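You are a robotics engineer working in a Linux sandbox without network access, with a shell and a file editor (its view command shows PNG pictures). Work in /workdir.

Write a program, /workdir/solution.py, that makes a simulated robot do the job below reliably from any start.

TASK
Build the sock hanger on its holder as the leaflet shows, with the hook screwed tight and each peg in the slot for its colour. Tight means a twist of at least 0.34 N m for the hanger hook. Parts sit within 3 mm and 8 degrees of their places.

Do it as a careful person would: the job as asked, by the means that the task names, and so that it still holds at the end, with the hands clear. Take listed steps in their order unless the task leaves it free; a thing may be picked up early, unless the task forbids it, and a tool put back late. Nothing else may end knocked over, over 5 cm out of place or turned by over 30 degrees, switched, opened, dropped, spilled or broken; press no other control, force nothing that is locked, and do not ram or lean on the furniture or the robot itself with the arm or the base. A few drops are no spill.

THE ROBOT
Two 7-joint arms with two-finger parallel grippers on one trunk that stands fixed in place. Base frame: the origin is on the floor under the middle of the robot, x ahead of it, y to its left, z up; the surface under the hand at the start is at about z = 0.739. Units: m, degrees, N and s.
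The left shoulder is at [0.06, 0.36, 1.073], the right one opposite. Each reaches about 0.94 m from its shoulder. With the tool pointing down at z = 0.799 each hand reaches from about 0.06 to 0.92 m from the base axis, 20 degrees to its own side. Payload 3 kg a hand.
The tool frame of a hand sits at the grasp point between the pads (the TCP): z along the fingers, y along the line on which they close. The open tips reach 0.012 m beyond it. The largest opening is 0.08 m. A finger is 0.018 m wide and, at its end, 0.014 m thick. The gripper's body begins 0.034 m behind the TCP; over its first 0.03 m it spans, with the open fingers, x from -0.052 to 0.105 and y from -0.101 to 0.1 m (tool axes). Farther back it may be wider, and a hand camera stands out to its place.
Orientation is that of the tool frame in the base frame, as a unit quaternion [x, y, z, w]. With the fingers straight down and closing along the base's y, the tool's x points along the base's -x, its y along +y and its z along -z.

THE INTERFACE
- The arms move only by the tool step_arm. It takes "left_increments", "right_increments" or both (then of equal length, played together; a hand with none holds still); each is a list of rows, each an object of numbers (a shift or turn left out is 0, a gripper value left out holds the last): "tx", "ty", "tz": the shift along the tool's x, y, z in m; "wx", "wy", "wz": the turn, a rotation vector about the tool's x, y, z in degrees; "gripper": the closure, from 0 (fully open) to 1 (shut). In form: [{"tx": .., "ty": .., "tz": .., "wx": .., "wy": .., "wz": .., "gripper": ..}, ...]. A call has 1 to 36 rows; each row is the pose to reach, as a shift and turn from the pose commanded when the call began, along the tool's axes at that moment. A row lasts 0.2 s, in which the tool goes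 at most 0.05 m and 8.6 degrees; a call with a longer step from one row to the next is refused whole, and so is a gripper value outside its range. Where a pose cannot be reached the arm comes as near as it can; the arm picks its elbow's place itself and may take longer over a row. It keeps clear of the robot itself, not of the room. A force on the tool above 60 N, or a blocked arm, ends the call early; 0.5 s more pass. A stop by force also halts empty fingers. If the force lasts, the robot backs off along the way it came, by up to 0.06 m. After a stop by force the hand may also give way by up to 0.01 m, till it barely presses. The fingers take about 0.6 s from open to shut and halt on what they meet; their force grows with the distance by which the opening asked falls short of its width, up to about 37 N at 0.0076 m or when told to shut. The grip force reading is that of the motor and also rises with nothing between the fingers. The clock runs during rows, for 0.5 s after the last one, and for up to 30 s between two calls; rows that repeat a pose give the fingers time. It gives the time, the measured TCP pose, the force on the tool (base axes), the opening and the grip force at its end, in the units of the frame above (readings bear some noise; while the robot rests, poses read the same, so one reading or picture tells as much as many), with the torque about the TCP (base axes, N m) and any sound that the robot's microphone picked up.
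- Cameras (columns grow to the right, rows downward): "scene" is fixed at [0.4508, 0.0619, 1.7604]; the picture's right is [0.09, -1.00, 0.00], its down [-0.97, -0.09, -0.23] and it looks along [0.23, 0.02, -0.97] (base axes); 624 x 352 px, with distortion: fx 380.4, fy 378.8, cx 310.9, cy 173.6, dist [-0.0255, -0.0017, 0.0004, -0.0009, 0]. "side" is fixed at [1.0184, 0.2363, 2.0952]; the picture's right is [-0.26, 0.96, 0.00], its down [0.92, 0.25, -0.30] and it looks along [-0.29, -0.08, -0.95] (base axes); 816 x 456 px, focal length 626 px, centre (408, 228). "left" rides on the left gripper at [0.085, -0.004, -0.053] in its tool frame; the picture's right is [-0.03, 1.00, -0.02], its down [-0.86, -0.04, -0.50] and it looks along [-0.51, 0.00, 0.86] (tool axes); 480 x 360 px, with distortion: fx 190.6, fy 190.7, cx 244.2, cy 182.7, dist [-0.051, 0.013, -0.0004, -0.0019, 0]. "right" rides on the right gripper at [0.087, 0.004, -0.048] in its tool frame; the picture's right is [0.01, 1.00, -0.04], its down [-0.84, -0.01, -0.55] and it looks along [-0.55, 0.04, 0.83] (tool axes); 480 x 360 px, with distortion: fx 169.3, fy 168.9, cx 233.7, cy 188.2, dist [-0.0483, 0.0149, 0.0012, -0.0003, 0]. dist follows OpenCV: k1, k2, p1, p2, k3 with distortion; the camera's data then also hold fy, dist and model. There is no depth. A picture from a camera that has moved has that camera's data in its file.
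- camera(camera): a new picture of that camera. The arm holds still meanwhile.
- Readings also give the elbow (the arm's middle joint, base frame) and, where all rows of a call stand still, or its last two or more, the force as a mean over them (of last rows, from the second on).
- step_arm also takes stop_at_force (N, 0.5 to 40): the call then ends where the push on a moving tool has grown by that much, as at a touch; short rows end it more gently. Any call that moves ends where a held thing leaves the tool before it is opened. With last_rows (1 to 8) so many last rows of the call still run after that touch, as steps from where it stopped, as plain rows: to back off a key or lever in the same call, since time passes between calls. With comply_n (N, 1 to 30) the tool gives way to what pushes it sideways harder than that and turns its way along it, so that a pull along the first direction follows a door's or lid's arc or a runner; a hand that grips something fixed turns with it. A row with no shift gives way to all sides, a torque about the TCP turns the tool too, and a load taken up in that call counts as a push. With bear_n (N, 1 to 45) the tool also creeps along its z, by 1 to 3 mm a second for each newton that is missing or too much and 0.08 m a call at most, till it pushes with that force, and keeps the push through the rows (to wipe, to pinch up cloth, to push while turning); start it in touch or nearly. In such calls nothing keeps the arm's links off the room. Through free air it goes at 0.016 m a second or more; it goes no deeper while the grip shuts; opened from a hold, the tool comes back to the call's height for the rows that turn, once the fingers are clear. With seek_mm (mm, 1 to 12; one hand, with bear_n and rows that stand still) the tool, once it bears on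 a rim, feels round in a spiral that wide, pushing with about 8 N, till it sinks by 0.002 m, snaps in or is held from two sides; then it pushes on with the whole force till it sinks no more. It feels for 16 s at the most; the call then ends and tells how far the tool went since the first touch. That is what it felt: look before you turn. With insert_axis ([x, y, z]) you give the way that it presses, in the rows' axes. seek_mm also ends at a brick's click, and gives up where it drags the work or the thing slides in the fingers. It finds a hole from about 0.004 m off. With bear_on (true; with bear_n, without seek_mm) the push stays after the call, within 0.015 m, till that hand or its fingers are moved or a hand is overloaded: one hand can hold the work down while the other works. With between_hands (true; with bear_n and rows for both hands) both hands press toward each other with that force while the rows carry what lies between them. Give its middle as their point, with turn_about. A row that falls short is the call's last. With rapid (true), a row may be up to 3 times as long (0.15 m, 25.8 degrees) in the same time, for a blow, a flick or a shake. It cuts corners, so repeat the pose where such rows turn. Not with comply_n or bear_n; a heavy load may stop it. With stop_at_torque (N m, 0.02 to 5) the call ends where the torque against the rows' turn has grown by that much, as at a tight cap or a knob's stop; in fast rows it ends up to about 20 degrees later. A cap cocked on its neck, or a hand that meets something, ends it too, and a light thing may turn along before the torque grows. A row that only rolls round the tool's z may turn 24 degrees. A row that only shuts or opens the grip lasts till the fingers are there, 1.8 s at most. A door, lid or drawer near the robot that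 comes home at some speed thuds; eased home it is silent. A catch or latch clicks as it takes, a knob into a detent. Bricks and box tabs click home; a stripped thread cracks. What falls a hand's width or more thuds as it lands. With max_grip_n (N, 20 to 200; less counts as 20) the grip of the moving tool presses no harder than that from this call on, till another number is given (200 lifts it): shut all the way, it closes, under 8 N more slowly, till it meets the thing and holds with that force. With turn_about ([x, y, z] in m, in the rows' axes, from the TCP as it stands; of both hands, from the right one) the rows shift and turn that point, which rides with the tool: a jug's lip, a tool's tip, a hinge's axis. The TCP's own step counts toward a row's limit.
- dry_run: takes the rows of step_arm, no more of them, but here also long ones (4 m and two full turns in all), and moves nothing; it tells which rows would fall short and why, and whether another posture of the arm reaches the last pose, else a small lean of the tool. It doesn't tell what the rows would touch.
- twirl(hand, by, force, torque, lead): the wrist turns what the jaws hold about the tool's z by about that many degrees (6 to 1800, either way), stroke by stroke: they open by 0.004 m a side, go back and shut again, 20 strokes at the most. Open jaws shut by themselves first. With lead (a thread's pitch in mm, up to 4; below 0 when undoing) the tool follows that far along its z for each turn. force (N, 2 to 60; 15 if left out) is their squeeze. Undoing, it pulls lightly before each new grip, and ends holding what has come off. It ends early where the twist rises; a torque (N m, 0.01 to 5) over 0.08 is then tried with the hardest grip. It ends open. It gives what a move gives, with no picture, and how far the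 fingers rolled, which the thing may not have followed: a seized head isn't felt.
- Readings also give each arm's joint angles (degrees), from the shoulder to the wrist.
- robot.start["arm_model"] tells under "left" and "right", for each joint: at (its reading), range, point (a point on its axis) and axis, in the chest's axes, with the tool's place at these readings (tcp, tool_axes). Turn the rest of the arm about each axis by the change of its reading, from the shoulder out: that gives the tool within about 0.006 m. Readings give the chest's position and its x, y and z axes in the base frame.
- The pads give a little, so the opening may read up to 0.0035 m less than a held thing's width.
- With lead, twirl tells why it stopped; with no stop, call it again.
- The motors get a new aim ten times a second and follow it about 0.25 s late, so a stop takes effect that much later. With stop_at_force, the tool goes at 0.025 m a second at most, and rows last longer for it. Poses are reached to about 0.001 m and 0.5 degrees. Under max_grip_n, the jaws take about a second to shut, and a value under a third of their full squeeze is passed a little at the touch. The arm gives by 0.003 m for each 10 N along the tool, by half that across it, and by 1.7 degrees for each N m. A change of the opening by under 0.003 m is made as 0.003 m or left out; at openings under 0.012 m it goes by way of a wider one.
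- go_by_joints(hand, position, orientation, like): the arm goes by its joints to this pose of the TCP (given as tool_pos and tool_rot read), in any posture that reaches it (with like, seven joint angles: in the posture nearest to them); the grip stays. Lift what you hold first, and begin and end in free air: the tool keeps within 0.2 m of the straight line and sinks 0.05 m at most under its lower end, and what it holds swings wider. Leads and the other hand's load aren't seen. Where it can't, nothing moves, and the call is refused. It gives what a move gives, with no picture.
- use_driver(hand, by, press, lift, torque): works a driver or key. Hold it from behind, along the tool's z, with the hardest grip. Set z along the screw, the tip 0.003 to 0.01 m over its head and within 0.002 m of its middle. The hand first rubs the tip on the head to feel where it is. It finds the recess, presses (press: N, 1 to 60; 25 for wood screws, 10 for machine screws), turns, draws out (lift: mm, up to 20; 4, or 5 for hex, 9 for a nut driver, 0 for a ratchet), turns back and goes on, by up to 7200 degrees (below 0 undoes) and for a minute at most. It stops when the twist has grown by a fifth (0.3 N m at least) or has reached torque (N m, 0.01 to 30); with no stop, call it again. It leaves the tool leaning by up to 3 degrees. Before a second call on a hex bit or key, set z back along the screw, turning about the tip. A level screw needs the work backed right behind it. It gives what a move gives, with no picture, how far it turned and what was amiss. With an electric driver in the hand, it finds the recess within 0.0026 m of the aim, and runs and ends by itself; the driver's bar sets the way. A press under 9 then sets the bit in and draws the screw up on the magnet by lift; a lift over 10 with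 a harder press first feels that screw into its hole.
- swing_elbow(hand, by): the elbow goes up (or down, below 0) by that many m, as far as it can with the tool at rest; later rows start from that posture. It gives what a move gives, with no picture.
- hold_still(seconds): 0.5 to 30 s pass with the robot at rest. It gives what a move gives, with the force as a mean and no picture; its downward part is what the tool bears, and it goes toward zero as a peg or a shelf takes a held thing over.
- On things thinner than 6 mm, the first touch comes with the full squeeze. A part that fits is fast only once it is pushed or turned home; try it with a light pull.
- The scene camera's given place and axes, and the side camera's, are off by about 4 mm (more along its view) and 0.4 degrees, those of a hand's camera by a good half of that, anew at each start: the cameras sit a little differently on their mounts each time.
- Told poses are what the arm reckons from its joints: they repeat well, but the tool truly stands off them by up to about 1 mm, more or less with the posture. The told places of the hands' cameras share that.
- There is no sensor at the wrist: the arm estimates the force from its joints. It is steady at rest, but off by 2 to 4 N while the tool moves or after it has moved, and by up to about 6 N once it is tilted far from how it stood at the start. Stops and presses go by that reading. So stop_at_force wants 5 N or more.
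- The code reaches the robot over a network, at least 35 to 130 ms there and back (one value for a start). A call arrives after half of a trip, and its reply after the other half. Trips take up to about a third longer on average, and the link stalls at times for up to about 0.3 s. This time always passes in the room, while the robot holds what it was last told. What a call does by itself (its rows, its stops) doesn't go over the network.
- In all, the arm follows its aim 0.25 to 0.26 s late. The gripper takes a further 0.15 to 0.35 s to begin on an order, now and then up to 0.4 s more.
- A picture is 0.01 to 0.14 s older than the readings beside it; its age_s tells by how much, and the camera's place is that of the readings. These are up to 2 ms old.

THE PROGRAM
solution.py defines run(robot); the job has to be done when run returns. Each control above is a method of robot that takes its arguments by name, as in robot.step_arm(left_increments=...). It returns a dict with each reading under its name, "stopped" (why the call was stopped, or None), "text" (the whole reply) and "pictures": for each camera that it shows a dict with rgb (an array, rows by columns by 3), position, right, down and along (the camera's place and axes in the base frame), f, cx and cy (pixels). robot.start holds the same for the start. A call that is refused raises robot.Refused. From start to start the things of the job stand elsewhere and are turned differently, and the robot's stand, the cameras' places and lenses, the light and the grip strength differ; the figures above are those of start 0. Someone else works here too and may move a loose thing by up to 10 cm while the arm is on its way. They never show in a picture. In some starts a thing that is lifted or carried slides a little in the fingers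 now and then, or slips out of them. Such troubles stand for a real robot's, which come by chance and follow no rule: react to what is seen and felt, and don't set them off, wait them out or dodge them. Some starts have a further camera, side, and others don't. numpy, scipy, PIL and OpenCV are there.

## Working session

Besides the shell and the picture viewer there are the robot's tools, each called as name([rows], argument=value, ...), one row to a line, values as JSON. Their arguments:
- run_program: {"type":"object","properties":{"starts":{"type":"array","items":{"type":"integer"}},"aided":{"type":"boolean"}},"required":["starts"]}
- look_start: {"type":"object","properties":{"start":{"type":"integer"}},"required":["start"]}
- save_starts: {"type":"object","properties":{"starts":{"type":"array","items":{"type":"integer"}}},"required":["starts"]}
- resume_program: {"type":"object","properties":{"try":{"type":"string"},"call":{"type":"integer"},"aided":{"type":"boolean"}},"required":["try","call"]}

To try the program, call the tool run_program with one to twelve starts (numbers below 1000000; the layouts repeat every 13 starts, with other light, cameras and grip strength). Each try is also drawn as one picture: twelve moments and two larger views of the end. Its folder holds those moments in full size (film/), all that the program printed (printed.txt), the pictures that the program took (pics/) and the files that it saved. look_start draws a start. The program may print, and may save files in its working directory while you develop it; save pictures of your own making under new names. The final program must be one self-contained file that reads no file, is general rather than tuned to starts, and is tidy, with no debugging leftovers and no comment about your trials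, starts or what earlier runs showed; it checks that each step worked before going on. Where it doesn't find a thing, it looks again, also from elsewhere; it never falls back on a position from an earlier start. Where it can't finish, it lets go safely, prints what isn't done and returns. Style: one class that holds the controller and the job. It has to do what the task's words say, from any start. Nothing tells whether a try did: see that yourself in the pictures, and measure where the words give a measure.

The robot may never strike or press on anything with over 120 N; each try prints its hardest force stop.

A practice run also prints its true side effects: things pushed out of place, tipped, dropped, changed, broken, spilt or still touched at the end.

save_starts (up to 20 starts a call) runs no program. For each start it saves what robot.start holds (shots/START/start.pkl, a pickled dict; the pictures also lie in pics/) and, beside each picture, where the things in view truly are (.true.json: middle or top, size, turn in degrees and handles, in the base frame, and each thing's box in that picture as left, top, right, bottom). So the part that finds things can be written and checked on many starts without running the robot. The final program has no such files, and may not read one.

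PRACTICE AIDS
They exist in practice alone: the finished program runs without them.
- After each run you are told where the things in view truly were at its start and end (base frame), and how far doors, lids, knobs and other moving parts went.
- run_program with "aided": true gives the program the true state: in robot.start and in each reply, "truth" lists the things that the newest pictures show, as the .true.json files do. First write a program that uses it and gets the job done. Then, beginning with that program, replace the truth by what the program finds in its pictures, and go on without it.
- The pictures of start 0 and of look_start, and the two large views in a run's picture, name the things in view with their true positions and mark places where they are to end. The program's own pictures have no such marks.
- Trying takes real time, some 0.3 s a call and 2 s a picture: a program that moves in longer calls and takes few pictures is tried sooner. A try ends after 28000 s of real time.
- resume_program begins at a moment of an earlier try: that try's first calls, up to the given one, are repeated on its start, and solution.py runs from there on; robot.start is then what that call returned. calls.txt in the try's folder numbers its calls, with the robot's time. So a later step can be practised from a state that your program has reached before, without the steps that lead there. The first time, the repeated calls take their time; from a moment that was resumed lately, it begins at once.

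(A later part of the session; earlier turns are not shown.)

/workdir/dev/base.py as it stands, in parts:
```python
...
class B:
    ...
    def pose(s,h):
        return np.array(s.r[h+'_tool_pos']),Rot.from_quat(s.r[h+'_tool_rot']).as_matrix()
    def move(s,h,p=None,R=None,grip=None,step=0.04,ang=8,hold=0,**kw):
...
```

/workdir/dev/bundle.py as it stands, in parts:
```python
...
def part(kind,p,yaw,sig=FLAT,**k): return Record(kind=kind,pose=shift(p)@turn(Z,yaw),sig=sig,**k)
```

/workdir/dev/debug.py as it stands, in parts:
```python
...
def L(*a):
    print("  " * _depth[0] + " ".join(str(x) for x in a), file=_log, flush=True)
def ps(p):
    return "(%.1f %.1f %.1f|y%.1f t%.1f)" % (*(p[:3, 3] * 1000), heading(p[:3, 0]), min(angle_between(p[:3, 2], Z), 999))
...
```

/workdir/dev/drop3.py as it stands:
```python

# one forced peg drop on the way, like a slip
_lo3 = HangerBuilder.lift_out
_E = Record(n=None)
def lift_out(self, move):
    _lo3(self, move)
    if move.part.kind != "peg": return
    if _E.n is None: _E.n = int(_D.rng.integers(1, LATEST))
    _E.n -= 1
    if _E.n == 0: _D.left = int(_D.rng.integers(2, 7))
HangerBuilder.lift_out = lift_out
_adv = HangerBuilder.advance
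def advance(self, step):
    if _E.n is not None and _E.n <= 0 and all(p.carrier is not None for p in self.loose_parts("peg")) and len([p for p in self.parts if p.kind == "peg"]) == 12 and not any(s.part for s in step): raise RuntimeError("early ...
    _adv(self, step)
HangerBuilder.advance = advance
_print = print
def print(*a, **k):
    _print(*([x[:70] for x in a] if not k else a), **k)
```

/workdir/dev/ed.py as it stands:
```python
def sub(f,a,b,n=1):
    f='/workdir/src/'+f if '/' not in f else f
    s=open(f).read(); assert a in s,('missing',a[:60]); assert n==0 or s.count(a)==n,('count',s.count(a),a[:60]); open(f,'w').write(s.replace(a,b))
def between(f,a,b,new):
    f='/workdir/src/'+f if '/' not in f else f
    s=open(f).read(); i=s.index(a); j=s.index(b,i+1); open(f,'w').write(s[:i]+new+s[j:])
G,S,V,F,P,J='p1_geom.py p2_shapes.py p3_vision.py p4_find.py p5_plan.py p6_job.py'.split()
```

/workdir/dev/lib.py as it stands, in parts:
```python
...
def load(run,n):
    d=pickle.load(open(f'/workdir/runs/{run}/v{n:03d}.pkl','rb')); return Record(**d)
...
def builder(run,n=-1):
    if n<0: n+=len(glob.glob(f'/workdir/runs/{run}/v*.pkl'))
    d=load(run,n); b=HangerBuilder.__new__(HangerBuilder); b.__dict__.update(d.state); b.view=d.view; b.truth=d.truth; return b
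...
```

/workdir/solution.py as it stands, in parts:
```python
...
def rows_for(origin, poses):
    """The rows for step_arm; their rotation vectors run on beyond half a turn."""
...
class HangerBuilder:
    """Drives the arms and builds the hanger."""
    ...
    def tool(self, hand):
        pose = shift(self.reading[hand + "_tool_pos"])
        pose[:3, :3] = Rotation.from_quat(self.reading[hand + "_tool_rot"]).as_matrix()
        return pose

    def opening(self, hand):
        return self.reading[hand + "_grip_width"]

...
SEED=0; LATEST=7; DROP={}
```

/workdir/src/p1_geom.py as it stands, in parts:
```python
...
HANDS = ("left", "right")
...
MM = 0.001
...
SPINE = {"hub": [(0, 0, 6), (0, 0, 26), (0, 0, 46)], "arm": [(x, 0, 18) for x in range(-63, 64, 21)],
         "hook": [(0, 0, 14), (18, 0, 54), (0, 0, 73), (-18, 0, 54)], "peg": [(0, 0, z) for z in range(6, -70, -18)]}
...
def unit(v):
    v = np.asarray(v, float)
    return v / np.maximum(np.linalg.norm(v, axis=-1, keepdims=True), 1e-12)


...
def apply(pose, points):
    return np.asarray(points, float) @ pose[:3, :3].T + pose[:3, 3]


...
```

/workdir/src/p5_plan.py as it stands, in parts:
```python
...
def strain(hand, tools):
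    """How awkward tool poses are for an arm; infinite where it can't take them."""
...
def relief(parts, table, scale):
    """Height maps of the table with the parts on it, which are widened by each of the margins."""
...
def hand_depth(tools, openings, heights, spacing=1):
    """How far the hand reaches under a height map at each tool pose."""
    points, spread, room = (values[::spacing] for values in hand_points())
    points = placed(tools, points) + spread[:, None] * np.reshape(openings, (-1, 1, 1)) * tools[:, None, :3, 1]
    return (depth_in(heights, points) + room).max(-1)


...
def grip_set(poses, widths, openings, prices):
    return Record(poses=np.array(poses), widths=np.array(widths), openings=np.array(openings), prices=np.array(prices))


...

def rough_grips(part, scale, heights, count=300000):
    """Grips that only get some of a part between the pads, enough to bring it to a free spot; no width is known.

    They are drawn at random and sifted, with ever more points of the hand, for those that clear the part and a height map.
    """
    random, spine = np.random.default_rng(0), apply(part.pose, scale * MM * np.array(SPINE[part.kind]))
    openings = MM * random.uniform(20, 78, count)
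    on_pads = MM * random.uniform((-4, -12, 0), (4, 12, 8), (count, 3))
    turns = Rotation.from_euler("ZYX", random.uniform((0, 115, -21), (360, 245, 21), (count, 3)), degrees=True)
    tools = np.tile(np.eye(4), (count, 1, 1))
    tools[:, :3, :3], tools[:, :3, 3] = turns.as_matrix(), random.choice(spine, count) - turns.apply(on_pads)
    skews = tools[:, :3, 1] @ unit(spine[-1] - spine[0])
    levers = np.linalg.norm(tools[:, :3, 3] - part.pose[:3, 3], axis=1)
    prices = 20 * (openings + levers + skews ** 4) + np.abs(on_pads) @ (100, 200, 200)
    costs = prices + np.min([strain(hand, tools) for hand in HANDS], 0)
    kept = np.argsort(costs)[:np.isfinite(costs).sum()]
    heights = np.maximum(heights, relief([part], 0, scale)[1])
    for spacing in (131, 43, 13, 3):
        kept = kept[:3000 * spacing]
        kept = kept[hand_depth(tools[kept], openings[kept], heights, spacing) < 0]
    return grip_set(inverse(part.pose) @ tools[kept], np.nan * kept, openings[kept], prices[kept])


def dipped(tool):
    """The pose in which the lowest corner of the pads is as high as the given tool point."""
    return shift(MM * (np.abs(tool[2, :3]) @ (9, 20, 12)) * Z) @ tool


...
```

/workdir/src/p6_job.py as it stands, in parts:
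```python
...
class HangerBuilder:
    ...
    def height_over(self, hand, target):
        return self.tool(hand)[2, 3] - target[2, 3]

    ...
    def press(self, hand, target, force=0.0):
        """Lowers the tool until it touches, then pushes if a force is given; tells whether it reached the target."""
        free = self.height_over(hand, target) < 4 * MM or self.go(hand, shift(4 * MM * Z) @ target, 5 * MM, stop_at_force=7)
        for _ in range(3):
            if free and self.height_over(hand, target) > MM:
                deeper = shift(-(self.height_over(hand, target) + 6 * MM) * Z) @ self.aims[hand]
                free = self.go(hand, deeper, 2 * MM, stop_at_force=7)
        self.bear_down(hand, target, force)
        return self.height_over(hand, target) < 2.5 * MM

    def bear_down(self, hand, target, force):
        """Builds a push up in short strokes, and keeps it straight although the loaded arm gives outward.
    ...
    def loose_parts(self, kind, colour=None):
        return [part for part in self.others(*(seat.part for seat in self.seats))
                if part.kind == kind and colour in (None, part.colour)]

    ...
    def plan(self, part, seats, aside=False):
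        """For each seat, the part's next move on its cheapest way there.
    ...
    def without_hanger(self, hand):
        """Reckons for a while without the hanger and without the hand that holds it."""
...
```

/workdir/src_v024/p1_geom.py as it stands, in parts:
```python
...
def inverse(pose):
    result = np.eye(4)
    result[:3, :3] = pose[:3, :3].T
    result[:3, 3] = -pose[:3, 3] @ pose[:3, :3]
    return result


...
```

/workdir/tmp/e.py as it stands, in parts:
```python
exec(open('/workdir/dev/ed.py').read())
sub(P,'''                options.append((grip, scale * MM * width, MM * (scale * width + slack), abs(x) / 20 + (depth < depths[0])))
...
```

View /workdir/tmp/a.png

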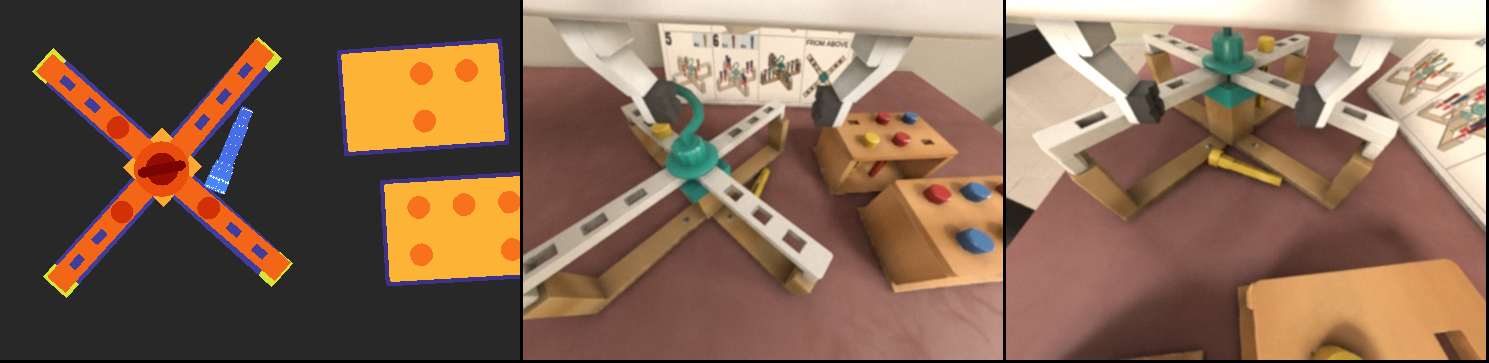

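```bash
cd /workdir && python - <<'E'
exec(open('/workdir/dev/ed.py').read())
between(P,'def rough_grips','def dipped','''def rough_grips(part, scale, heights, count=300000):
    """Grips that only get some of a part between the pads, enough to bring it to a free spot; no width is known.

    They are drawn at random and sifted, with ever more points of the hand, for those that clear the part and a height map.
    """
    random, spine = np.random.default_rng(0), apply(part.pose, scale * MM * np.array(SPINE[part.kind]))
    heights, found = np.maximum(heights, relief([part], 0, scale)[1]), []
    while len(found) < 12 and sum(len(lot[0]) for lot in found) < 30:
        openings = MM * random.uniform(20, 78, count)
        on_pads = MM * random.uniform((-4, -12, 0), (4, 12, 8), (count, 3))
        turns = Rotation.from_euler("ZYX", random.uniform((0, 115, -21), (360, 245, 21), (count, 3)), degrees=True)
        tools = np.tile(np.eye(4), (count, 1, 1))
        tools[:, :3, :3], tools[:, :3, 3] = turns.as_matrix(), random.choice(spine, count) - turns.apply(on_pads)
        skews = tools[:, :3, 1] @ unit(spine[-1] - spine[0])
        levers = np.linalg.norm(tools[:, :3, 3] - part.pose[:3, 3], axis=1)
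        prices = 20 * (openings + levers + skews ** 4) + np.abs(on_pads) @ (100, 200, 200)
        costs = prices + np.min([strain(hand, tools) for hand in HANDS], 0)
        kept = np.argsort(costs)[:np.isfinite(costs).sum()]
        for spacing in (131, 43, 13, 3):
            kept = kept[:3000 * spacing]
            kept = kept[hand_depth(tools[kept], openings[kept], heights, spacing) < 0]
        found.append((inverse(part.pose) @ tools[kept], np.nan * kept, openings[kept], prices[kept]))
    return grip_set(*map(np.concatenate, zip(*found)))


''')
sub(J,'''        self.bear_down(hand, target, force)
        return self.height_over(hand, target) < 2.5 * MM''','''        self.bear_down(hand, target, force)
        return self.height_over(hand, target) < 3.5 * MM''')
E
cd dev; cat > t1.py <<'E'
from sim import *
b=builder('041_start116',76); peg=[p for p in b.loose_parts('peg') if p.carrier is None][0]
seats=[s for s in b.seats if s.part is None and s.colour==peg.colour]
for h in HANDS:
    with b.without_hanger(h):
        t=time.time(); m=b.plan(peg,seats,aside=True)[0]; print(m.cost,time.time()-t, ps(peg.pose@m.grip),m.opening, ps(m.grip))
E
python t1.py; grep -n "SPINE" ../src/*.py; cd ..; sed -i 's/_D.rng.integers(2, 7)/_D.rng.integers(6, 10)/' dev/drop3.py; dev/ln 041_start113 880 930 150 | head -30
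```

```text
69.93309024890544 11.31892204284668 (764.8 -74.2 753.4|y139.6 t173.6) 0.04207613956739568 (-5.7 -4.8 -14.7|y-20.6 t95.6)
83.3701042667779 11.937903642654419 (744.3 -60.5 755.1|y30.2 t158.2) 0.07624779584222809 (-1.6 -7.6 9.5|y-60.6 t106.6)
../src/p1_geom.py:82:SPINE = {"hub": [(0, 0, 6), (0, 0, 26), (0, 0, 46)], "arm": [(x, 0, 18) for x in range(-63, 64, 21)],
../src/p4_find.py:303:    middle = scale * MM * np.mean(SPINE[part.kind], axis=0)
../src/p5_plan.py:219:    random, spine = np.random.default_rng(0), apply(part.pose, scale * MM * np.array(SPINE[part.kind]))
 refit hub 0.85 n35 /3 d [ 0. 0.3 -0. ] [-0. -0. -2.6] (701.5 -98.3 781.2|y37.8 t0.0) TRUE d[ 0.5 -0.7 -0. ] y39.0 t0
 refit hook 0.55 n118 /1 d [-0.4 0.8 -1.2] [ 0.2 0. -0.6] (701.5 -98.4 819.3|y103.1 t0.0) 
 =height_in_place -0.0006681 
 =sits True 
 inspect
 look_at [ 0.702 -0.0987 0.8113] 0.22 0 -10
 travel right (701.8 -98.7 954.1|y180.0 t170.0) 0.08
 #414 r 13r g80 [701.5 -98.3 954.1] F [-0.4, -0.6, -0.7] Tz -0.08 w79.7/0 t744 
 PIC 51 right
 refit holder 0.76 n135 /3 d [ 0.4 -0.7 -0. ] [-0. -0. 0.] (702.4 -99.3 731.3|y39.4 t0.0) 
 refit hub 0.80 n35 /3 d [ 1.4 -1.7 -0. ] [-0. -0. -0.5] (702.9 -100.0 781.2|y37.3 t0.0) TRUE d[-0.9 1. -0. ] y39.0 t0
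 refit arm 0.87 n142 /8 d [ 0.1 -0.6 0. ] [0. 0. 0.7] (763.3 -48.6 797.9|y40.7 t0.0) TRUE d[-0.3 1.6 -0.9] y41.0 t0
 refit arm 0.87 n139 /8 d [-0.8 -1.9 -0. ] [-0. 0. 2.] (650.1 -39.2 797.9|y131.7 t0.0) TRUE d[-1.1 1.2 -0.9] y131.0 t0
 refit arm 0.79 n127 /8 d [ 0.8 -1.8 -0. ] [ 0. -0. 1.6] (641.2 -151.4 797.9|y-139.3 t0.0) TRUE d[-1.2 1.4 -0.9] y-139.0 t0
 refit arm 0.87 n143 /8 d [ 0.3 -0.1 0. ] [-0. -0. 1.3] (753.4 -160.2 797.9|y-49.4 t0.0) TRUE d[-0.4 0.2 -0.9] y-49.0 t0
=advance None cpu2.5
advance [4]
 make_room []
 =next_move move[2.7 right peg/yellow(802.3 -383.8 808.0|y80.2 t0.0) grip(0.0 0.0 13.1|y150.0 t180.0) end(658.1 -136.9 819.9|y-139.3 t0.0) final=yello
 travel right (802.3 -383.8 881.1|y-129.8 t180.0) 0.08
 #416 r 11r g80 [ 802.5 -384.1 880.5] F [0.2, 0.5, -0.8] Tz 0.17 w79.7/0 t758 
 PIC 52 right
 refit rack 0.87 n280 /1 d [-0.4 -1.9 -0. ] [-0. -0. -0.3] (831.2 -347.4 731.3|y79.9 t0.0) 
 #418 r 1r g27 [ 802.5 -384.1 880.4] F [0.3, 0.6, -0.4] Tz 0.17 w27.0/0 t760 
 #419 r 1r [ 801.4 -385.3 860.3] F [1.5, -0.1, 1.3] Tz 0.08 w27.0/0 t761 
 #420 r 8r {'saf': 9} [ 801.4 -385.1 820.9] F [-0.1, -0.2, 0.2] Tz 0.16 w27.0/0 t763 
 #421 r 1r g0 [ 801.3 -385.1 820.8] F [-0.2, -0.2, 0.2] Tz 0.16 w17.3/38 t765 
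 #422 r 8r [ 801.7 -385.3 905.8] F [-0.3, -1.0, -0.2] Tz -0.02 w17.3/38 t767 
 travel right (658.1 -136.9 911.3|y10.7 t180.0)
 #423 r 8r g31 [ 753.6 -302.5 930.2] F [0.3, -0.3, -0.1] Tz 0.15 w31.3/0 t769 {'heard': 'thud'}
```

```bash
cd /workdir && cat > dev/drop3.py <<'E'

# a forced peg drop on the way, like a slip, once for each colour
_play = HangerBuilder.play; _lo = HangerBuilder.lift_out
_D = Record(rng=None, armed=False, left={})
def lift_out(self, move):
    if _D.rng is None: _D.rng = np.random.default_rng(int(1e6 * self.table) + SEED)
    _lo(self, move)
    if move.part.kind == "peg":
        _D.left[move.part.colour] = _D.left.get(move.part.colour, int(_D.rng.integers(1, 5))) - 1
        _D.armed = _D.left[move.part.colour] == 0
def play(self, hand, poses, opening=None, **options):
    if self.load and self.load.hand == hand and _D.armed and not options:
        _D.armed = False; k = int(_D.rng.uniform(0.3, 0.7) * len(poses)); some = poses[:min(k + 5, 20)]; rows = rows_for(self.aims[hand], some)
        g = float(np.clip(1 - (self.opening(hand) + 0.014) / 0.08, 0, 1))
        for r in rows[min(k, 15):]: r["gripper"] = g
        self.reading = self.robot.step_arm(**{hand + "_increments": rows}); self.aims[hand] = some[-1]
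        self.load.part.pose = self.tool(hand) @ self.load.in_tool
        L("DROP", self.load.part.kind, self.load.part.colour)
        _play(self, hand, [self.aims[hand]], 0.0)
        return False
    return _play(self, hand, poses, opening, **options)
HangerBuilder.play = play; HangerBuilder.lift_out = lift_out
_print = print
def print(*a, **k):
    _print(*([x[:90] for x in a] if not k else a), **k)
E
(cat src/p*.py dev/debug.py dev/drop3.py; echo 'SEED=0') > solution.py; python -c "import solution"
```

```text
(no output)
```

run_program(starts=[108,109,110,111,112,113,114,115], aided=true)

```text
start 108: the program ran to its end; ended at 1007 s after 614 calls; force stops 0; side effects: sh peg4 was dropped, not set down; picture: runs/042_start108/film.png
truly, at the start (base frame, m): hanger hub middle [0.623, 0.379, 0.761], turned 153.0 degrees; hanger arm middle [0.55, 0.267, 0.746], turned 84.0 degrees; hanger arm middle [0.728, 0.228, 0.746], turned -125.0 degrees; hanger arm middle [0.766, 0.1, 0.746], turned -83.0 degrees; hanger arm middle [0.819, 0.314, 0.746], turned -85.0 degrees; hanger peg middle [0.662, -0.227, 0.782], turned 78.0 degrees; hanger peg middle [0.688, -0.323, 0.782], turned -105.0 degrees; hanger peg middle [0.811, -0.234, 0.782], turned 75.0 degrees; hanger peg middle [0.707, -0.237, 0.782], turned -99.0 degrees; hanger peg middle [0.822, -0.192, 0.782], turned 75.0 degrees; hanger peg middle [0.653, -0.27, 0.782], turned 78.0 degrees; hanger peg middle [0.834, -0.149, 0.782], turned 75.0 degrees; hanger peg middle [0.866, -0.204, 0.782], turned 75.0 degrees; hanger peg middle [0.697, -0.28, 0.782], turned 78.0 degrees; hanger peg middle [0.878, -0.161, 0.782], turned 75.0 degrees; hanger peg middle [0.643, -0.313, 0.782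], turned 78.0 degrees
truly, at the end (base frame, m): hanger hub middle [0.731, 0.031, 0.813], turned 48.0 degrees; hanger arm middle [0.669, 0.085, 0.814], turned 139.0 degrees; hanger arm middle [0.678, -0.032, 0.814], turned -129.0 degrees; hanger arm middle [0.791, -0.025, 0.814], turned -43.0 degrees; hanger arm middle [0.783, 0.094, 0.814], turned 51.0 degrees; hanger peg middle [0.687, 0.07, 0.795], turned 139.0 degrees; hanger peg middle [0.775, -0.009, 0.795], turned 136.0 degrees; hanger peg middle [0.692, -0.014, 0.795], turned 50.0 degrees; hanger peg middle [0.753, -0.083, 0.777], turned 177.0 degrees; hanger peg middle [0.822, -0.192, 0.782], turned 75.0 degrees; hanger peg middle [0.653, -0.27, 0.782], turned 78.0 degrees; hanger peg middle [0.834, -0.149, 0.782], turned 75.0 degrees; hanger peg middle [0.866, -0.204, 0.782], turned 75.0 degrees; hanger peg middle [0.698, -0.28, 0.782], turned 78.0 degrees; hanger peg middle [0.878, -0.161, 0.782], turned 75.0 degrees; hanger peg middle [0.643, -0.313, 0.782], turned 78.0 degrees
The hanger isn't finished: no yellow peg can be brought to its seat. Parts not in place: y

start 109: the program ran to its end; ended at 2947 s after 1400 calls; force stops 3, the hardest at 68 N; side effects: none; picture: runs/042_start109/film.png
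truly, at the start (base frame, m): hanger hub middle [0.625, 0.166, 0.772], turned -43.0 degrees; hanger arm middle [0.65, 0.345, 0.758], turned 62.0 degrees; hanger arm middle [0.822, 0.326, 0.758], turned -178.0 degrees; hanger arm middle [0.742, 0.128, 0.758], turned -79.0 degrees; hanger arm middle [0.788, 0.279, 0.758], turned 0.0 degrees; hanger peg middle [0.656, -0.166, 0.793], turned -95.0 degrees; hanger peg middle [0.693, -0.255, 0.793], turned 85.0 degrees; hanger peg middle [0.824, -0.264, 0.793], turned 99.0 degrees; hanger peg middle [0.701, -0.17, 0.793], turned 87.0 degrees; hanger peg middle [0.787, -0.313, 0.793], turned 99.0 degrees; hanger peg middle [0.652, -0.208, 0.793], turned 85.0 degrees; hanger peg middle [0.781, -0.271, 0.793], turned 99.0 degrees; hanger peg middle [0.831, -0.306, 0.793], turned -80.0 degrees; hanger peg middle [0.697, -0.213, 0.793], turned 85.0 degrees; hanger peg middle [0.774, -0.229, 0.793], turned 99.0 degrees; hanger peg middle [0.648, -0.251, 0.793], turned 85.0 degrees
truly, at the end (base frame, m): hanger hub middle [0.741, 0.002, 0.822], turned -139.0 degrees; hanger arm middle [0.799, 0.056, 0.824], turned 44.0 degrees; hanger arm middle [0.687, 0.06, 0.824], turned 133.0 degrees; hanger arm middle [0.796, -0.056, 0.824], turned -46.0 degrees; hanger arm middle [0.684, -0.054, 0.824], turned -135.0 degrees; hanger peg middle [0.783, 0.041, 0.805], turned -135.0 degrees; hanger peg middle [0.7, -0.038, 0.805], turned -135.0 degrees; hanger peg middle [0.659, -0.146, 0.793], turned -93.0 degrees; hanger peg middle [0.781, -0.04, 0.805], turned -43.0 degrees; hanger peg middle [0.788, -0.315, 0.793], turned 99.0 degrees; hanger peg middle [0.657, -0.188, 0.793], turned 87.0 degrees; hanger peg middle [0.781, -0.273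, 0.793], turned 99.0 degrees; hanger peg middle [0.832, -0.308, 0.793], turned -80.0 degrees; hanger peg middle [0.701, -0.19, 0.793], turned 87.0 degrees; hanger peg middle [0.775, -0.231, 0.793], turned 99.0 degrees; hanger peg middle [0.655, -0.231, 0.793], turned 87.0 degrees
The hanger isn't finished: too many moves went wrong. Parts not in place: yellow peg of ar
A rack isn't back in its place.

start 110: the program ran to its end; ended at 2443 s after 1254 calls; force stops 0; side effects: none; picture: runs/042_start110/film.png
truly, at the start (base frame, m): hanger hub middle [0.789, 0.07, 0.761], turned -96.0 degrees; hanger arm middle [0.563, 0.302, 0.746], turned 97.0 degrees; hanger arm middle [0.849, 0.296, 0.746], turned 70.0 degrees; hanger arm middle [0.678, 0.07, 0.746], turned -134.0 degrees; hanger arm middle [0.726, 0.225, 0.746], turned -76.0 degrees; hanger peg middle [0.587, -0.16, 0.783], turned 91.0 degrees; hanger peg middle [0.635, -0.204, 0.783], turned 91.0 degrees; hanger peg middle [0.811, -0.263, 0.783], turned 131.0 degrees; hanger peg middle [0.588, -0.205, 0.783], turned 91.0 degrees; hanger peg middle [0.782, -0.229, 0.783], turned 131.0 degrees; hanger peg middle [0.587, -0.115, 0.783], turned 91.0 degrees; hanger peg middle [0.752, -0.195, 0.783], turned 131.0 degrees; hanger peg middle [0.847, -0.233, 0.783], turned 131.0 degrees; hanger peg middle [0.634, -0.159, 0.783], turned 91.0 degrees; hanger peg middle [0.788, -0.165, 0.783], turned 131.0 degrees; hanger peg middle [0.634, -0.114, 0.783], turned 91.0 degrees
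truly, at the end (base frame, m): hanger hub middle [0.718, 0.064, 0.814], turned 47.0 degrees; hanger arm middle [0.777, 0.125, 0.815], turned 46.0 degrees; hanger arm middle [0.658, 0.123, 0.815], turned 136.0 degrees; hanger arm middle [0.78, 0.007, 0.815], turned -43.0 degrees; hanger arm middle [0.66, 0.003, 0.815], turned -134.0 degrees; hanger peg middle [0.761, 0.108, 0.796], turned -134.0 degrees; hanger peg middle [0.675, 0.107, 0.796], turned 136.0 degrees; hanger peg middle [0.676, 0.02, 0.796], turned -134.0 degrees; hanger peg middle [0.762, 0.023, 0.796], turned -43.0 degrees; hanger peg middle [0.654, -0.004, 0.796], turned 46.0 degrees; hanger peg middle [0.784, 0.132, 0.796], turned 46.0 degrees; hanger peg middle [0.651, 0.13, 0.796], turned -44.0 degrees; hanger peg middle [0.787, 0.0, 0.796], turned 137.0 degrees; hanger peg middle [0.627, 0.153, 0.796], turned 137.0 degrees; hanger peg middle [0.631, -0.028, 0.796], turned 45.0 degrees; hanger peg middle [0.807, 0.156, 0.796], turned 46.0 degrees

start 111: the program ran to its end; ended at 2398 s after 1185 calls; force stops 0; side effects: none; picture: runs/042_start111/film.png
truly, at the start (base frame, m): hanger hub middle [0.537, 0.441, 0.758], turned -81.0 degrees; hanger arm middle [0.792, 0.353, 0.744], turned -4.0 degrees; hanger arm middle [0.716, 0.426, 0.744], turned 21.0 degrees; hanger arm middle [0.641, 0.146, 0.744], turned 40.0 degrees; hanger arm middle [0.871, 0.477, 0.744], turned -28.0 degrees; hanger peg middle [0.616, -0.078, 0.779], turned 108.0 degrees; hanger peg middle [0.643, -0.159, 0.779], turned 108.0 degrees; hanger peg middle [0.773, -0.113, 0.779], turned 92.0 degrees; hanger peg middle [0.672, -0.104, 0.779], turned 108.0 degrees; hanger peg middle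 [0.776, -0.156, 0.779], turned 94.0 degrees; hanger peg middle [0.629, -0.118, 0.779], turned 108.0 degrees; hanger peg middle [0.818, -0.11, 0.779], turned -87.0 degrees; hanger peg middle [0.77, -0.07, 0.779], turned 95.0 degrees; hanger peg middle [0.686, -0.145, 0.779], turned 108.0 degrees; hanger peg middle [0.815, -0.067, 0.779], turned -88.0 degrees; hanger peg middle [0.659, -0.063, 0.779], turned 108.0 degrees
truly, at the end (base frame, m): hanger hub middle [0.741, 0.116, 0.809], turned -129.0 degrees; hanger arm middle [0.791, 0.179, 0.81], turned 51.0 degrees; hanger arm middle [0.691, 0.053, 0.81], turned -128.0 degrees; hanger arm middle [0.678, 0.166, 0.81], turned 142.0 degrees; hanger arm middle [0.804, 0.067, 0.81], turned -38.0 degrees; hanger peg middle [0.777, 0.161, 0.792], turned -129.0 degrees; hanger peg middle [0.695, 0.153, 0.792], turned 141.0 degrees; hanger peg middle [0.705, 0.071, 0.792], turned 49.0 degrees; hanger peg middle [0.786, 0.08, 0.792], turned 145.0 degrees; hanger peg middle [0.685, 0.046, 0.792], turned 53.0 degrees; hanger peg middle [0.811, 0.061, 0.792], turned -38.0 degrees; hanger peg middle [0.67, 0.172, 0.792], turned -40.0 degrees; hanger peg middle [0.797, 0.186, 0.792], turned 50.0 degrees; hanger peg middle [0.818, 0.211, 0.792], turned 51.0 degrees; hanger peg middle [0.645, 0.192, 0.792], turned -37.0 degrees; hanger peg middle [0.837, 0.041, 0.792], turned 142.0 degrees

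start 112: the program ran to its end; ended at 2551 s after 1403 calls; force stops 0; side effects: none; picture: runs/042_start112/film.png
truly, at the start (base frame, m): hanger hub middle [0.654, 0.255, 0.775], turned -6.0 degrees; hanger arm middle [0.545, 0.13, 0.76], turned 96.0 degrees; hanger arm middle [0.575, 0.397, 0.76], turned -35.0 degrees; hanger arm middle [0.844, 0.493, 0.76], turned -129.0 degrees; hanger arm middle [0.819, 0.221, 0.76], turned -140.0 degrees; hanger peg middle [0.651, -0.129, 0.796], turned 105.0 degrees; hanger peg middle [0.695, -0.118, 0.796], turned 105.0 degrees; hanger peg middle [0.789, -0.058, 0.796], turned 89.0 degrees; hanger peg middle [0.673, -0.034, 0.796], turned 105.0 degrees; hanger peg middle [0.788, -0.102, 0.796], turned 89.0 degrees; hanger peg middle [0.684, -0.076, 0.796], turned 105.0 degrees; hanger peg middle [0.834, -0.016, 0.796], turned 89.0 degrees; hanger peg middle [0.833, -0.102, 0.796], turned 89.0 degrees; hanger peg middle [0.64, -0.087, 0.796], turned -73.0 degrees; hanger peg middle [0.789, -0.015, 0.796], turned 89.0 degrees; hanger peg middle [0.629, -0.046, 0.796], turned 105.0 degrees
truly, at the end (base frame, m): hanger hub middle [0.701, 0.162, 0.826], turned -128.0 degrees; hanger arm middle [0.751, 0.225, 0.827], turned 52.0 degrees; hanger arm middle [0.764, 0.111, 0.827], turned -39.0 degrees; hanger arm middle [0.638, 0.213, 0.827], turned 141.0 degrees; hanger arm middle [0.65, 0.099, 0.827], turned -129.0 degrees; hanger peg middle [0.746, 0.125, 0.808], turned 141.0 degrees; hanger peg middle [0.737, 0.207, 0.808], turned 51.0 degrees; hanger peg middle [0.664, 0.116, 0.808], turned 51.0 degrees; hanger peg middle [0.656, 0.198, 0.808], turned 141.0 degrees; hanger peg middle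 [0.644, 0.091, 0.808], turned 51.0 degrees; hanger peg middle [0.757, 0.232, 0.808], turned 52.0 degrees; hanger peg middle [0.771, 0.105, 0.808], turned 142.0 degrees; hanger peg middle [0.631, 0.218, 0.808], turned 142.0 degrees; hanger peg middle [0.606, 0.238, 0.808], turned -37.0 degrees; hanger peg middle [0.796, 0.084, 0.809], turned 139.0 degrees; hanger peg middle [0.777, 0.257, 0.808], turned 50.0 degrees

start 113: the program ran to its end; ended at 1300 s after 711 calls; force stops 0; side effects: none; picture: runs/042_start113/film.png
truly, at the start (base frame, m): hanger hub middle [0.9, 0.151, 0.756], turned 5.0 degrees; hanger arm middle [0.772, 0.18, 0.742], turned -43.0 degrees; hanger arm middle [0.605, -0.141, 0.742], turned 42.0 degrees; hanger arm middle [0.859, -0.046, 0.742], turned -89.0 degrees; hanger arm middle [0.752, -0.178, 0.742], turned 65.0 degrees; hanger peg middle [0.563, -0.265, 0.777], turned 94.0 degrees; hanger peg middle [0.613, -0.348, 0.777], turned -85.0 degrees; hanger peg middle [0.803, -0.385, 0.777], turned 80.0 degrees; hanger peg middle [0.608, -0.262, 0.777], turned 93.0 degrees; hanger peg middle [0.81, -0.343, 0.777], turned -102.0 degrees; hanger peg middle [0.566, -0.308, 0.777], turned 94.0 degrees; hanger peg middle [0.862, -0.309, 0.777], turned 80.0 degrees; hanger peg middle [0.854, -0.351, 0.777], turned 80.0 degrees; hanger peg middle [0.61, -0.305, 0.777], turned 94.0 degrees; hanger peg middle [0.847, -0.393, 0.777], turned 80.0 degrees; hanger peg middle [0.569, -0.351, 0.777], turned 94.0 degrees
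truly, at the end (base frame, m): hanger hub middle [0.701, -0.099, 0.807], turned 40.0 degrees; hanger arm middle [0.643, -0.153, 0.808], turned -136.0 degrees; hanger arm middle [0.754, -0.16, 0.808], turned -49.0 degrees; hanger arm middle [0.65, -0.038, 0.808], turned 130.0 degrees; hanger arm middle [0.761, -0.045, 0.808], turned 43.0 degrees; hanger peg middle [0.659, -0.138, 0.789], turned 43.0 degrees; hanger peg middle [0.771, -0.488, 0.738], turned -120.0 degrees; hanger peg middle [0.744, -0.06, 0.789], turned 42.0 degrees; hanger peg middle [0.739, -0.143, 0.789], turned -50.0 degrees; hanger peg middle [0.814, -0.343, 0.777], turned -102.0 degrees; hanger peg middle [0.568, -0.311, 0.777], turned 94.0 degrees; hanger peg middle [0.866, -0.309, 0.777], turned 79.0 degrees; hanger peg middle [0.858, -0.351, 0.777], turned 79.0 degrees; hanger peg middle [0.612, -0.308, 0.777], turned 94.0 degrees; hanger peg middle [0.851, -0.393, 0.777], turned 80.0 degrees; hanger peg middle [0.57, -0.354, 0.777], turned 94.0 degrees
The hanger isn't finished: the hanger isn't back on its holder. Parts not in place: yellow

start 114: the program ran to its end; ended at 1685 s after 763 calls; force stops 0; side effects: none; picture: runs/042_start114/film.png
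truly, at the start (base frame, m): hanger hub middle [0.759, 0.237, 0.773], turned 10.0 degrees; hanger arm middle [0.634, 0.24, 0.758], turned 73.0 degrees; hanger arm middle [0.918, 0.14, 0.758], turned 96.0 degrees; hanger arm middle [0.622, 0.11, 0.758], turned 177.0 degrees; hanger arm middle [0.834, 0.042, 0.758], turned -32.0 degrees; hanger peg middle [0.624, -0.279, 0.794], turned -97.0 degrees; hanger peg middle [0.621, -0.323, 0.794], turned 86.0 degrees; hanger peg middle [0.766, -0.317, 0.794], turned 60.0 degrees; hanger peg middle [0.67, -0.282, 0.794], turned 86.0 degrees; hanger peg middle [0.788, -0.279, 0.794], turned 60.0 degrees; hanger peg middle [0.664, -0.37, 0.794], turned 86.0 degrees; hanger peg middle [0.81, -0.241, 0.794], turned 60.0 degrees; hanger peg middle [0.85, -0.264, 0.794], turned 60.0 degrees; hanger peg middle [0.667, -0.326, 0.794], turned 86.0 degrees; hanger peg middle [0.806, -0.34, 0.794], turned 60.0 degrees; hanger peg middle [0.618, -0.367, 0.794], turned 89.0 degrees
truly, at the end (base frame, m): hanger hub middle [0.733, -0.033, 0.825], turned 40.0 degrees; hanger arm middle [0.678, 0.028, 0.826], turned 132.0 degrees; hanger arm middle [0.794, 0.021, 0.826], turned 42.0 degrees; hanger arm middle [0.787, -0.095, 0.826], turned -48.0 degrees; hanger arm middle [0.672, -0.089, 0.826], turned -137.0 degrees; hanger peg middle [0.898, 0.033, 0.753], turned 134.0 degrees; hanger peg middle [0.694, 0.011, 0.807], turned 131.0 degrees; hanger peg middle [0.689, -0.073, 0.807], turned -137.0 degrees; hanger peg middle [0.772, -0.078, 0.807], turned -48.0 degrees; hanger peg middle [0.788, -0.279, 0.794], turned 60.0 degrees; hanger peg middle [0.664, -0.37, 0.794], turned 86.0 degrees; hanger peg middle [0.81, -0.241, 0.794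], turned 60.0 degrees; hanger peg middle [0.85, -0.264, 0.794], turned 60.0 degrees; hanger peg middle [0.667, -0.326, 0.794], turned 86.0 degrees; hanger peg middle [0.806, -0.34, 0.794], turned 60.0 degrees; hanger peg middle [0.618, -0.367, 0.794], turned 89.0 degrees
The hanger isn't finished: no yellow peg can be brought to its seat. Parts not in place: y

start 115: the program ran to its end; ended at 1382 s after 709 calls; force stops 0; side effects: sh peg1 was dropped, not set down; picture: runs/042_start115/film.png
truly, at the start (base frame, m): hanger hub middle [0.889, 0.288, 0.766], turned 89.0 degrees; hanger arm middle [0.683, -0.069, 0.751], turned 44.0 degrees; hanger arm middle [0.688, 0.132, 0.751], turned -95.0 degrees; hanger arm middle [0.871, -0.064, 0.751], turned 18.0 degrees; hanger arm middle [0.588, 0.045, 0.751], turned -90.0 degrees; hanger peg middle [0.593, -0.258, 0.787], turned 74.0 degrees; hanger peg middle [0.625, -0.312, 0.787], turned 74.0 degrees; hanger peg middle [0.815, -0.384, 0.787], turned 59.0 degrees; hanger peg middle [0.637, -0.27, 0.787], turned 74.0 degrees; hanger peg middle [0.754, -0.398, 0.787], turned 59.0 degrees; hanger peg middle [0.581, -0.299, 0.787], turned 74.0 degrees; hanger peg middle [0.798, -0.323, 0.787], turned 59.0 degrees; hanger peg middle [0.776, -0.36, 0.787], turned 59.0 degrees; hanger peg middle [0.613, -0.354, 0.787], turned 74.0 degrees; hanger peg middle [0.793, -0.421, 0.787], turned 59.0 degrees; hanger peg middle [0.569, -0.341, 0.787], turned 74.0 degrees
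truly, at the end (base frame, m): hanger hub middle [0.729, -0.073, 0.817], turned 40.0 degrees; hanger arm middle [0.675, -0.012, 0.818], turned 132.0 degrees; hanger arm middle [0.668, -0.126, 0.818], turned -139.0 degrees; hanger arm middle [0.784, -0.133, 0.818], turned -47.0 degrees; hanger arm middle [0.789, -0.017, 0.818], turned 44.0 degrees; hanger peg middle [0.682, -0.165, 0.747], turned 34.0 degrees; hanger peg middle [0.685, -0.111, 0.799], turned -138.0 degrees; hanger peg middle [0.768, -0.116, 0.799], turned -47.0 degrees; hanger peg middle [0.69, -0.029, 0.799], turned 132.0 degrees; hanger peg middle [0.754, -0.398, 0.787], turned 59.0 degrees; hanger peg middle [0.583, -0.303, 0.787], turned 74.0 degrees; hanger peg middle [0.798, -0.323, 0.787], turned 59.0 degrees; hanger peg middle [0.776, -0.36, 0.787], turned 59.0 degrees; hanger peg middle [0.615, -0.357, 0.787], turned 74.0 degrees; hanger peg middle [0.793, -0.421, 0.787], turned 59.0 degrees; hanger peg middle [0.571, -0.344, 0.787], turned 74.0 degrees
The hanger isn't finished: no yellow peg can be brought to its seat. Parts not in place: y
```

```bash
cd /workdir; dev/st runs/042_* | sed 's/ [ah][ruo][LR].*ho[LR][0-9]* pe/ ... pe/; s/rub  //g' | cut -c1-700; grep -n "take_note peg" runs/042_*/log.txt | sed 's/  */ /g; s/runs.042_start//; s/.log.txt//; s/take_note peg.//' | awk -F: '{printf "%s%s:%s", ($1==p?" ":"\n"$1" "), $2, $3; p=$1}' | sed 's/yellow//g; s/view/v/g; s/\.[0-9]//g' | cut -c1-420
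```

```text
start108 ... peR5 DROP !del:860 S@41 LOST peR5 peR3 peR2 S@69 LOST
start109 ... peL5 peR3 peR2 DROP !del:904 S@46 peR2 slid !sli:1050 S@56 slid !sli:1116 S@62 peR76t86> S@68 peR76t86> S@75 peL67t86> peL67t86> peL67t86> peL67t86> peL67t86> peL67t86> peL67t86> peL67t86> peL67t86> S@98 peL20t86> peR2 !con:1757 !con:1772 S@110 peR2 !con:1835 !con:1850 S@119 peR2 !con:1913 !con:1928 S@128 peR2 !con:1991 !con:2006 S@137 peR2 !con:2069 !con:2084 S@146 peR2 !con:2147 !con:2162 S@155 peR2 !con:2225 !con:2240 S@164 peR2 !con:2303 !con:2318 S@173 peR2 !con:2381 !con:2396 S@182 peR2 !con:2459 !con:2474 S@191 peR2 !con:2537 !con:2552 S@200 peR2 !con:2615 !con:2630 S@209 peR2 !con:2693 !con:2708 S@218 peR2 !con:2771 !con:2786 S@227 peR2 !con:2849 !con:2864 S@236 peR2 !co
start110 ... peR3 peL3 DROP !del:1038 S@62 peL3 peR2 fetc S@78 put_ peL29t87> peL19t86> !con:1459 !con:1476 S@89 peL21t87> peL2 peR4 DROP !del:1705 S@104 peR1 peR1 peL1 SLIP !del:1915 S@117 peL1 slid !sli:2060 S@127 peR73t86> S@133 peR23t86> peL4 peR4 peL0 DROP !del:2433 S@151 peL0 push peR0 slid peR57t86> S@171 peR18t87> SLIP !del:2818 S@178 peR18t86> peL0 slid slid swin swin swin swin
start111 ... peR4 peL4 peL3 DROP !del:1085 S@62 peL3 slid !sli:1232 S@72 peR76t86> S@78 peR18t86> peL3 peR6 peL6 peL4 DROP !del:1659 S@98 peR1 slid !sli:1808 S@108 peR77t85> peR81t85> !pic:1906 peR79t84> !con:1939 !con:1956 S@120 peL61t87> S@127 peL20t87> peL21t87> peL4 peL8 DROP !del:2307 S@143 peL4 peR4 peR0 peR59t86> S@164 peL19t86> peL1 slid slid swin swin swin
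start112 ... peL3 peR3 peL3 DROP !del:1283 S@74 peL2 slid slid fetc !con:1521 put_ peR24t86> !con:1665 peL4 peR11 !con:1821 push peR8 push peL3 peR0 DROP !del:2125 S@120 fetc S@127 put_ peR27t86> peR19t86> peR0 peL6 peR6 DROP !del:2598 S@146 peL1 peL0 peL58t93> S@160 peL15t86> !con:2903 peL16t88> !con:2954 peR0 slid slid swin swin swin swin swin swin swin swin swin
start113 ... peR3 peR2 DROP !del:1068 S@55 peR2 peR2 slid !sli:1276 S@68 slid slid fetc S@76 put_ slid slid slid rub 
start114 ... peL6 DROP !del:949 S@52 peR4 peR4 peR2 fetc !fet:1220 S@70 fetc !fet:1312 S@83 fetc !fet:1402 S@96 fetc !fet:1494 S@109 fetc !fet:1584 S@122 fetc !fet:1675 S@135
start115 ... peR3 DROP !del:823 S@42 LOST peR2 peR2 peR2 S@67 slid fetc !fet:1218 S@76 fetc !fet:1311 S@89 fetc !fet:1403 S@102 fetc !fet:1518 S@118 slid rub 

109 945: (830 -166 757|y-80 t86) v51 1087: (830 -166 756|y-80 t85) v61 1153: (830 -166 757|y-80 t85) v67 1233: (721 -159 757|y111 t85) v73 1326: (739 -132 757|y-2 t86) v80 1670: (744 353 756|y86 t86) v103 1805: (656 -266 822|y110 t0) v115 1883: (656 -266 823|y-83 t2) v124 1961: (656 -266 823|y-73 t0) v133 2039: (656 -266 823|y172 t0) v142 2117: (656 -266 823|y-177 t0) v151 2195: (656 -266 823|y119 t0) v160 2273: (655
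110 1099: (784 55 742|y-60 t87) v70 1336: (652 340 743|y20 t87) v83 1512: (726 258 743|y0 t87) v94 1747: blue(777 -78 744|y102 t87) v109 1953: blue(586 -116 813|y-158 t0) v122 2098: blue(777 -78 744|y107 t86) v132 2178: blue(763 -145 744|y-130 t86) v138 2497: red(713 -71 744|y-140 t86) v161 2775: red(701 -447 744|y-7 t86) v176 2858: red(709 -451 745|y-2 t86) v183
111 1125: (685 -7 742|y126 t86) v67 1269: (684 -6 742|y43 t86) v77 1348: (774 -354 742|y-92 t85) v83 1700: blue(769 -3 742|y-46 t85) v103 1847: blue(768 -2 742|y-46 t85) v113 1994: blue(771 -17 742|y-47 t86) v125 2091: blue(615 369 742|y22 t86) v132 2372: red(681 -106 742|y32 t86) v153 2656: red(602 101 743|y88 t85) v169
112 1349: (677 68 761|y-132 t93) v84 2166: blue(626 110 761|y14 t90) v125 2276: blue(773 -323 758|y169 t86) v132 2643: red(588 173 758|y-67 t92) v151 2872: red(685 348 758|y-8 t86) v165
113 1108: (720 -211 740|y-175 t86) v60 1313: (720 -211 740|y18 t85) v73 1467: (755 -514 740|y53 t85) v81
114 1009: (919 11 756|y-32 t85) v60 1302: (919 11 756|y-60 t85) v83 1392: (918 11 756|y-30 t85) v96 1484: (918 11 756|y-65 t85) v109 1574: (918 11 755|y-33 t85) v122 1665: (918 11 755|y-55 t85) v135 1755: (918 11 756|y-52 t85) v148
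115 1179: (708 -148 749|y-3 t86) v75 1301: (708 -148 750|y-137 t85) v89 1393: (708 -148 749|y37 t85) v102 1508: (708 -148 749|y-154 t86) v118 1579: (708 -148 750|y-139 t85) v128
```

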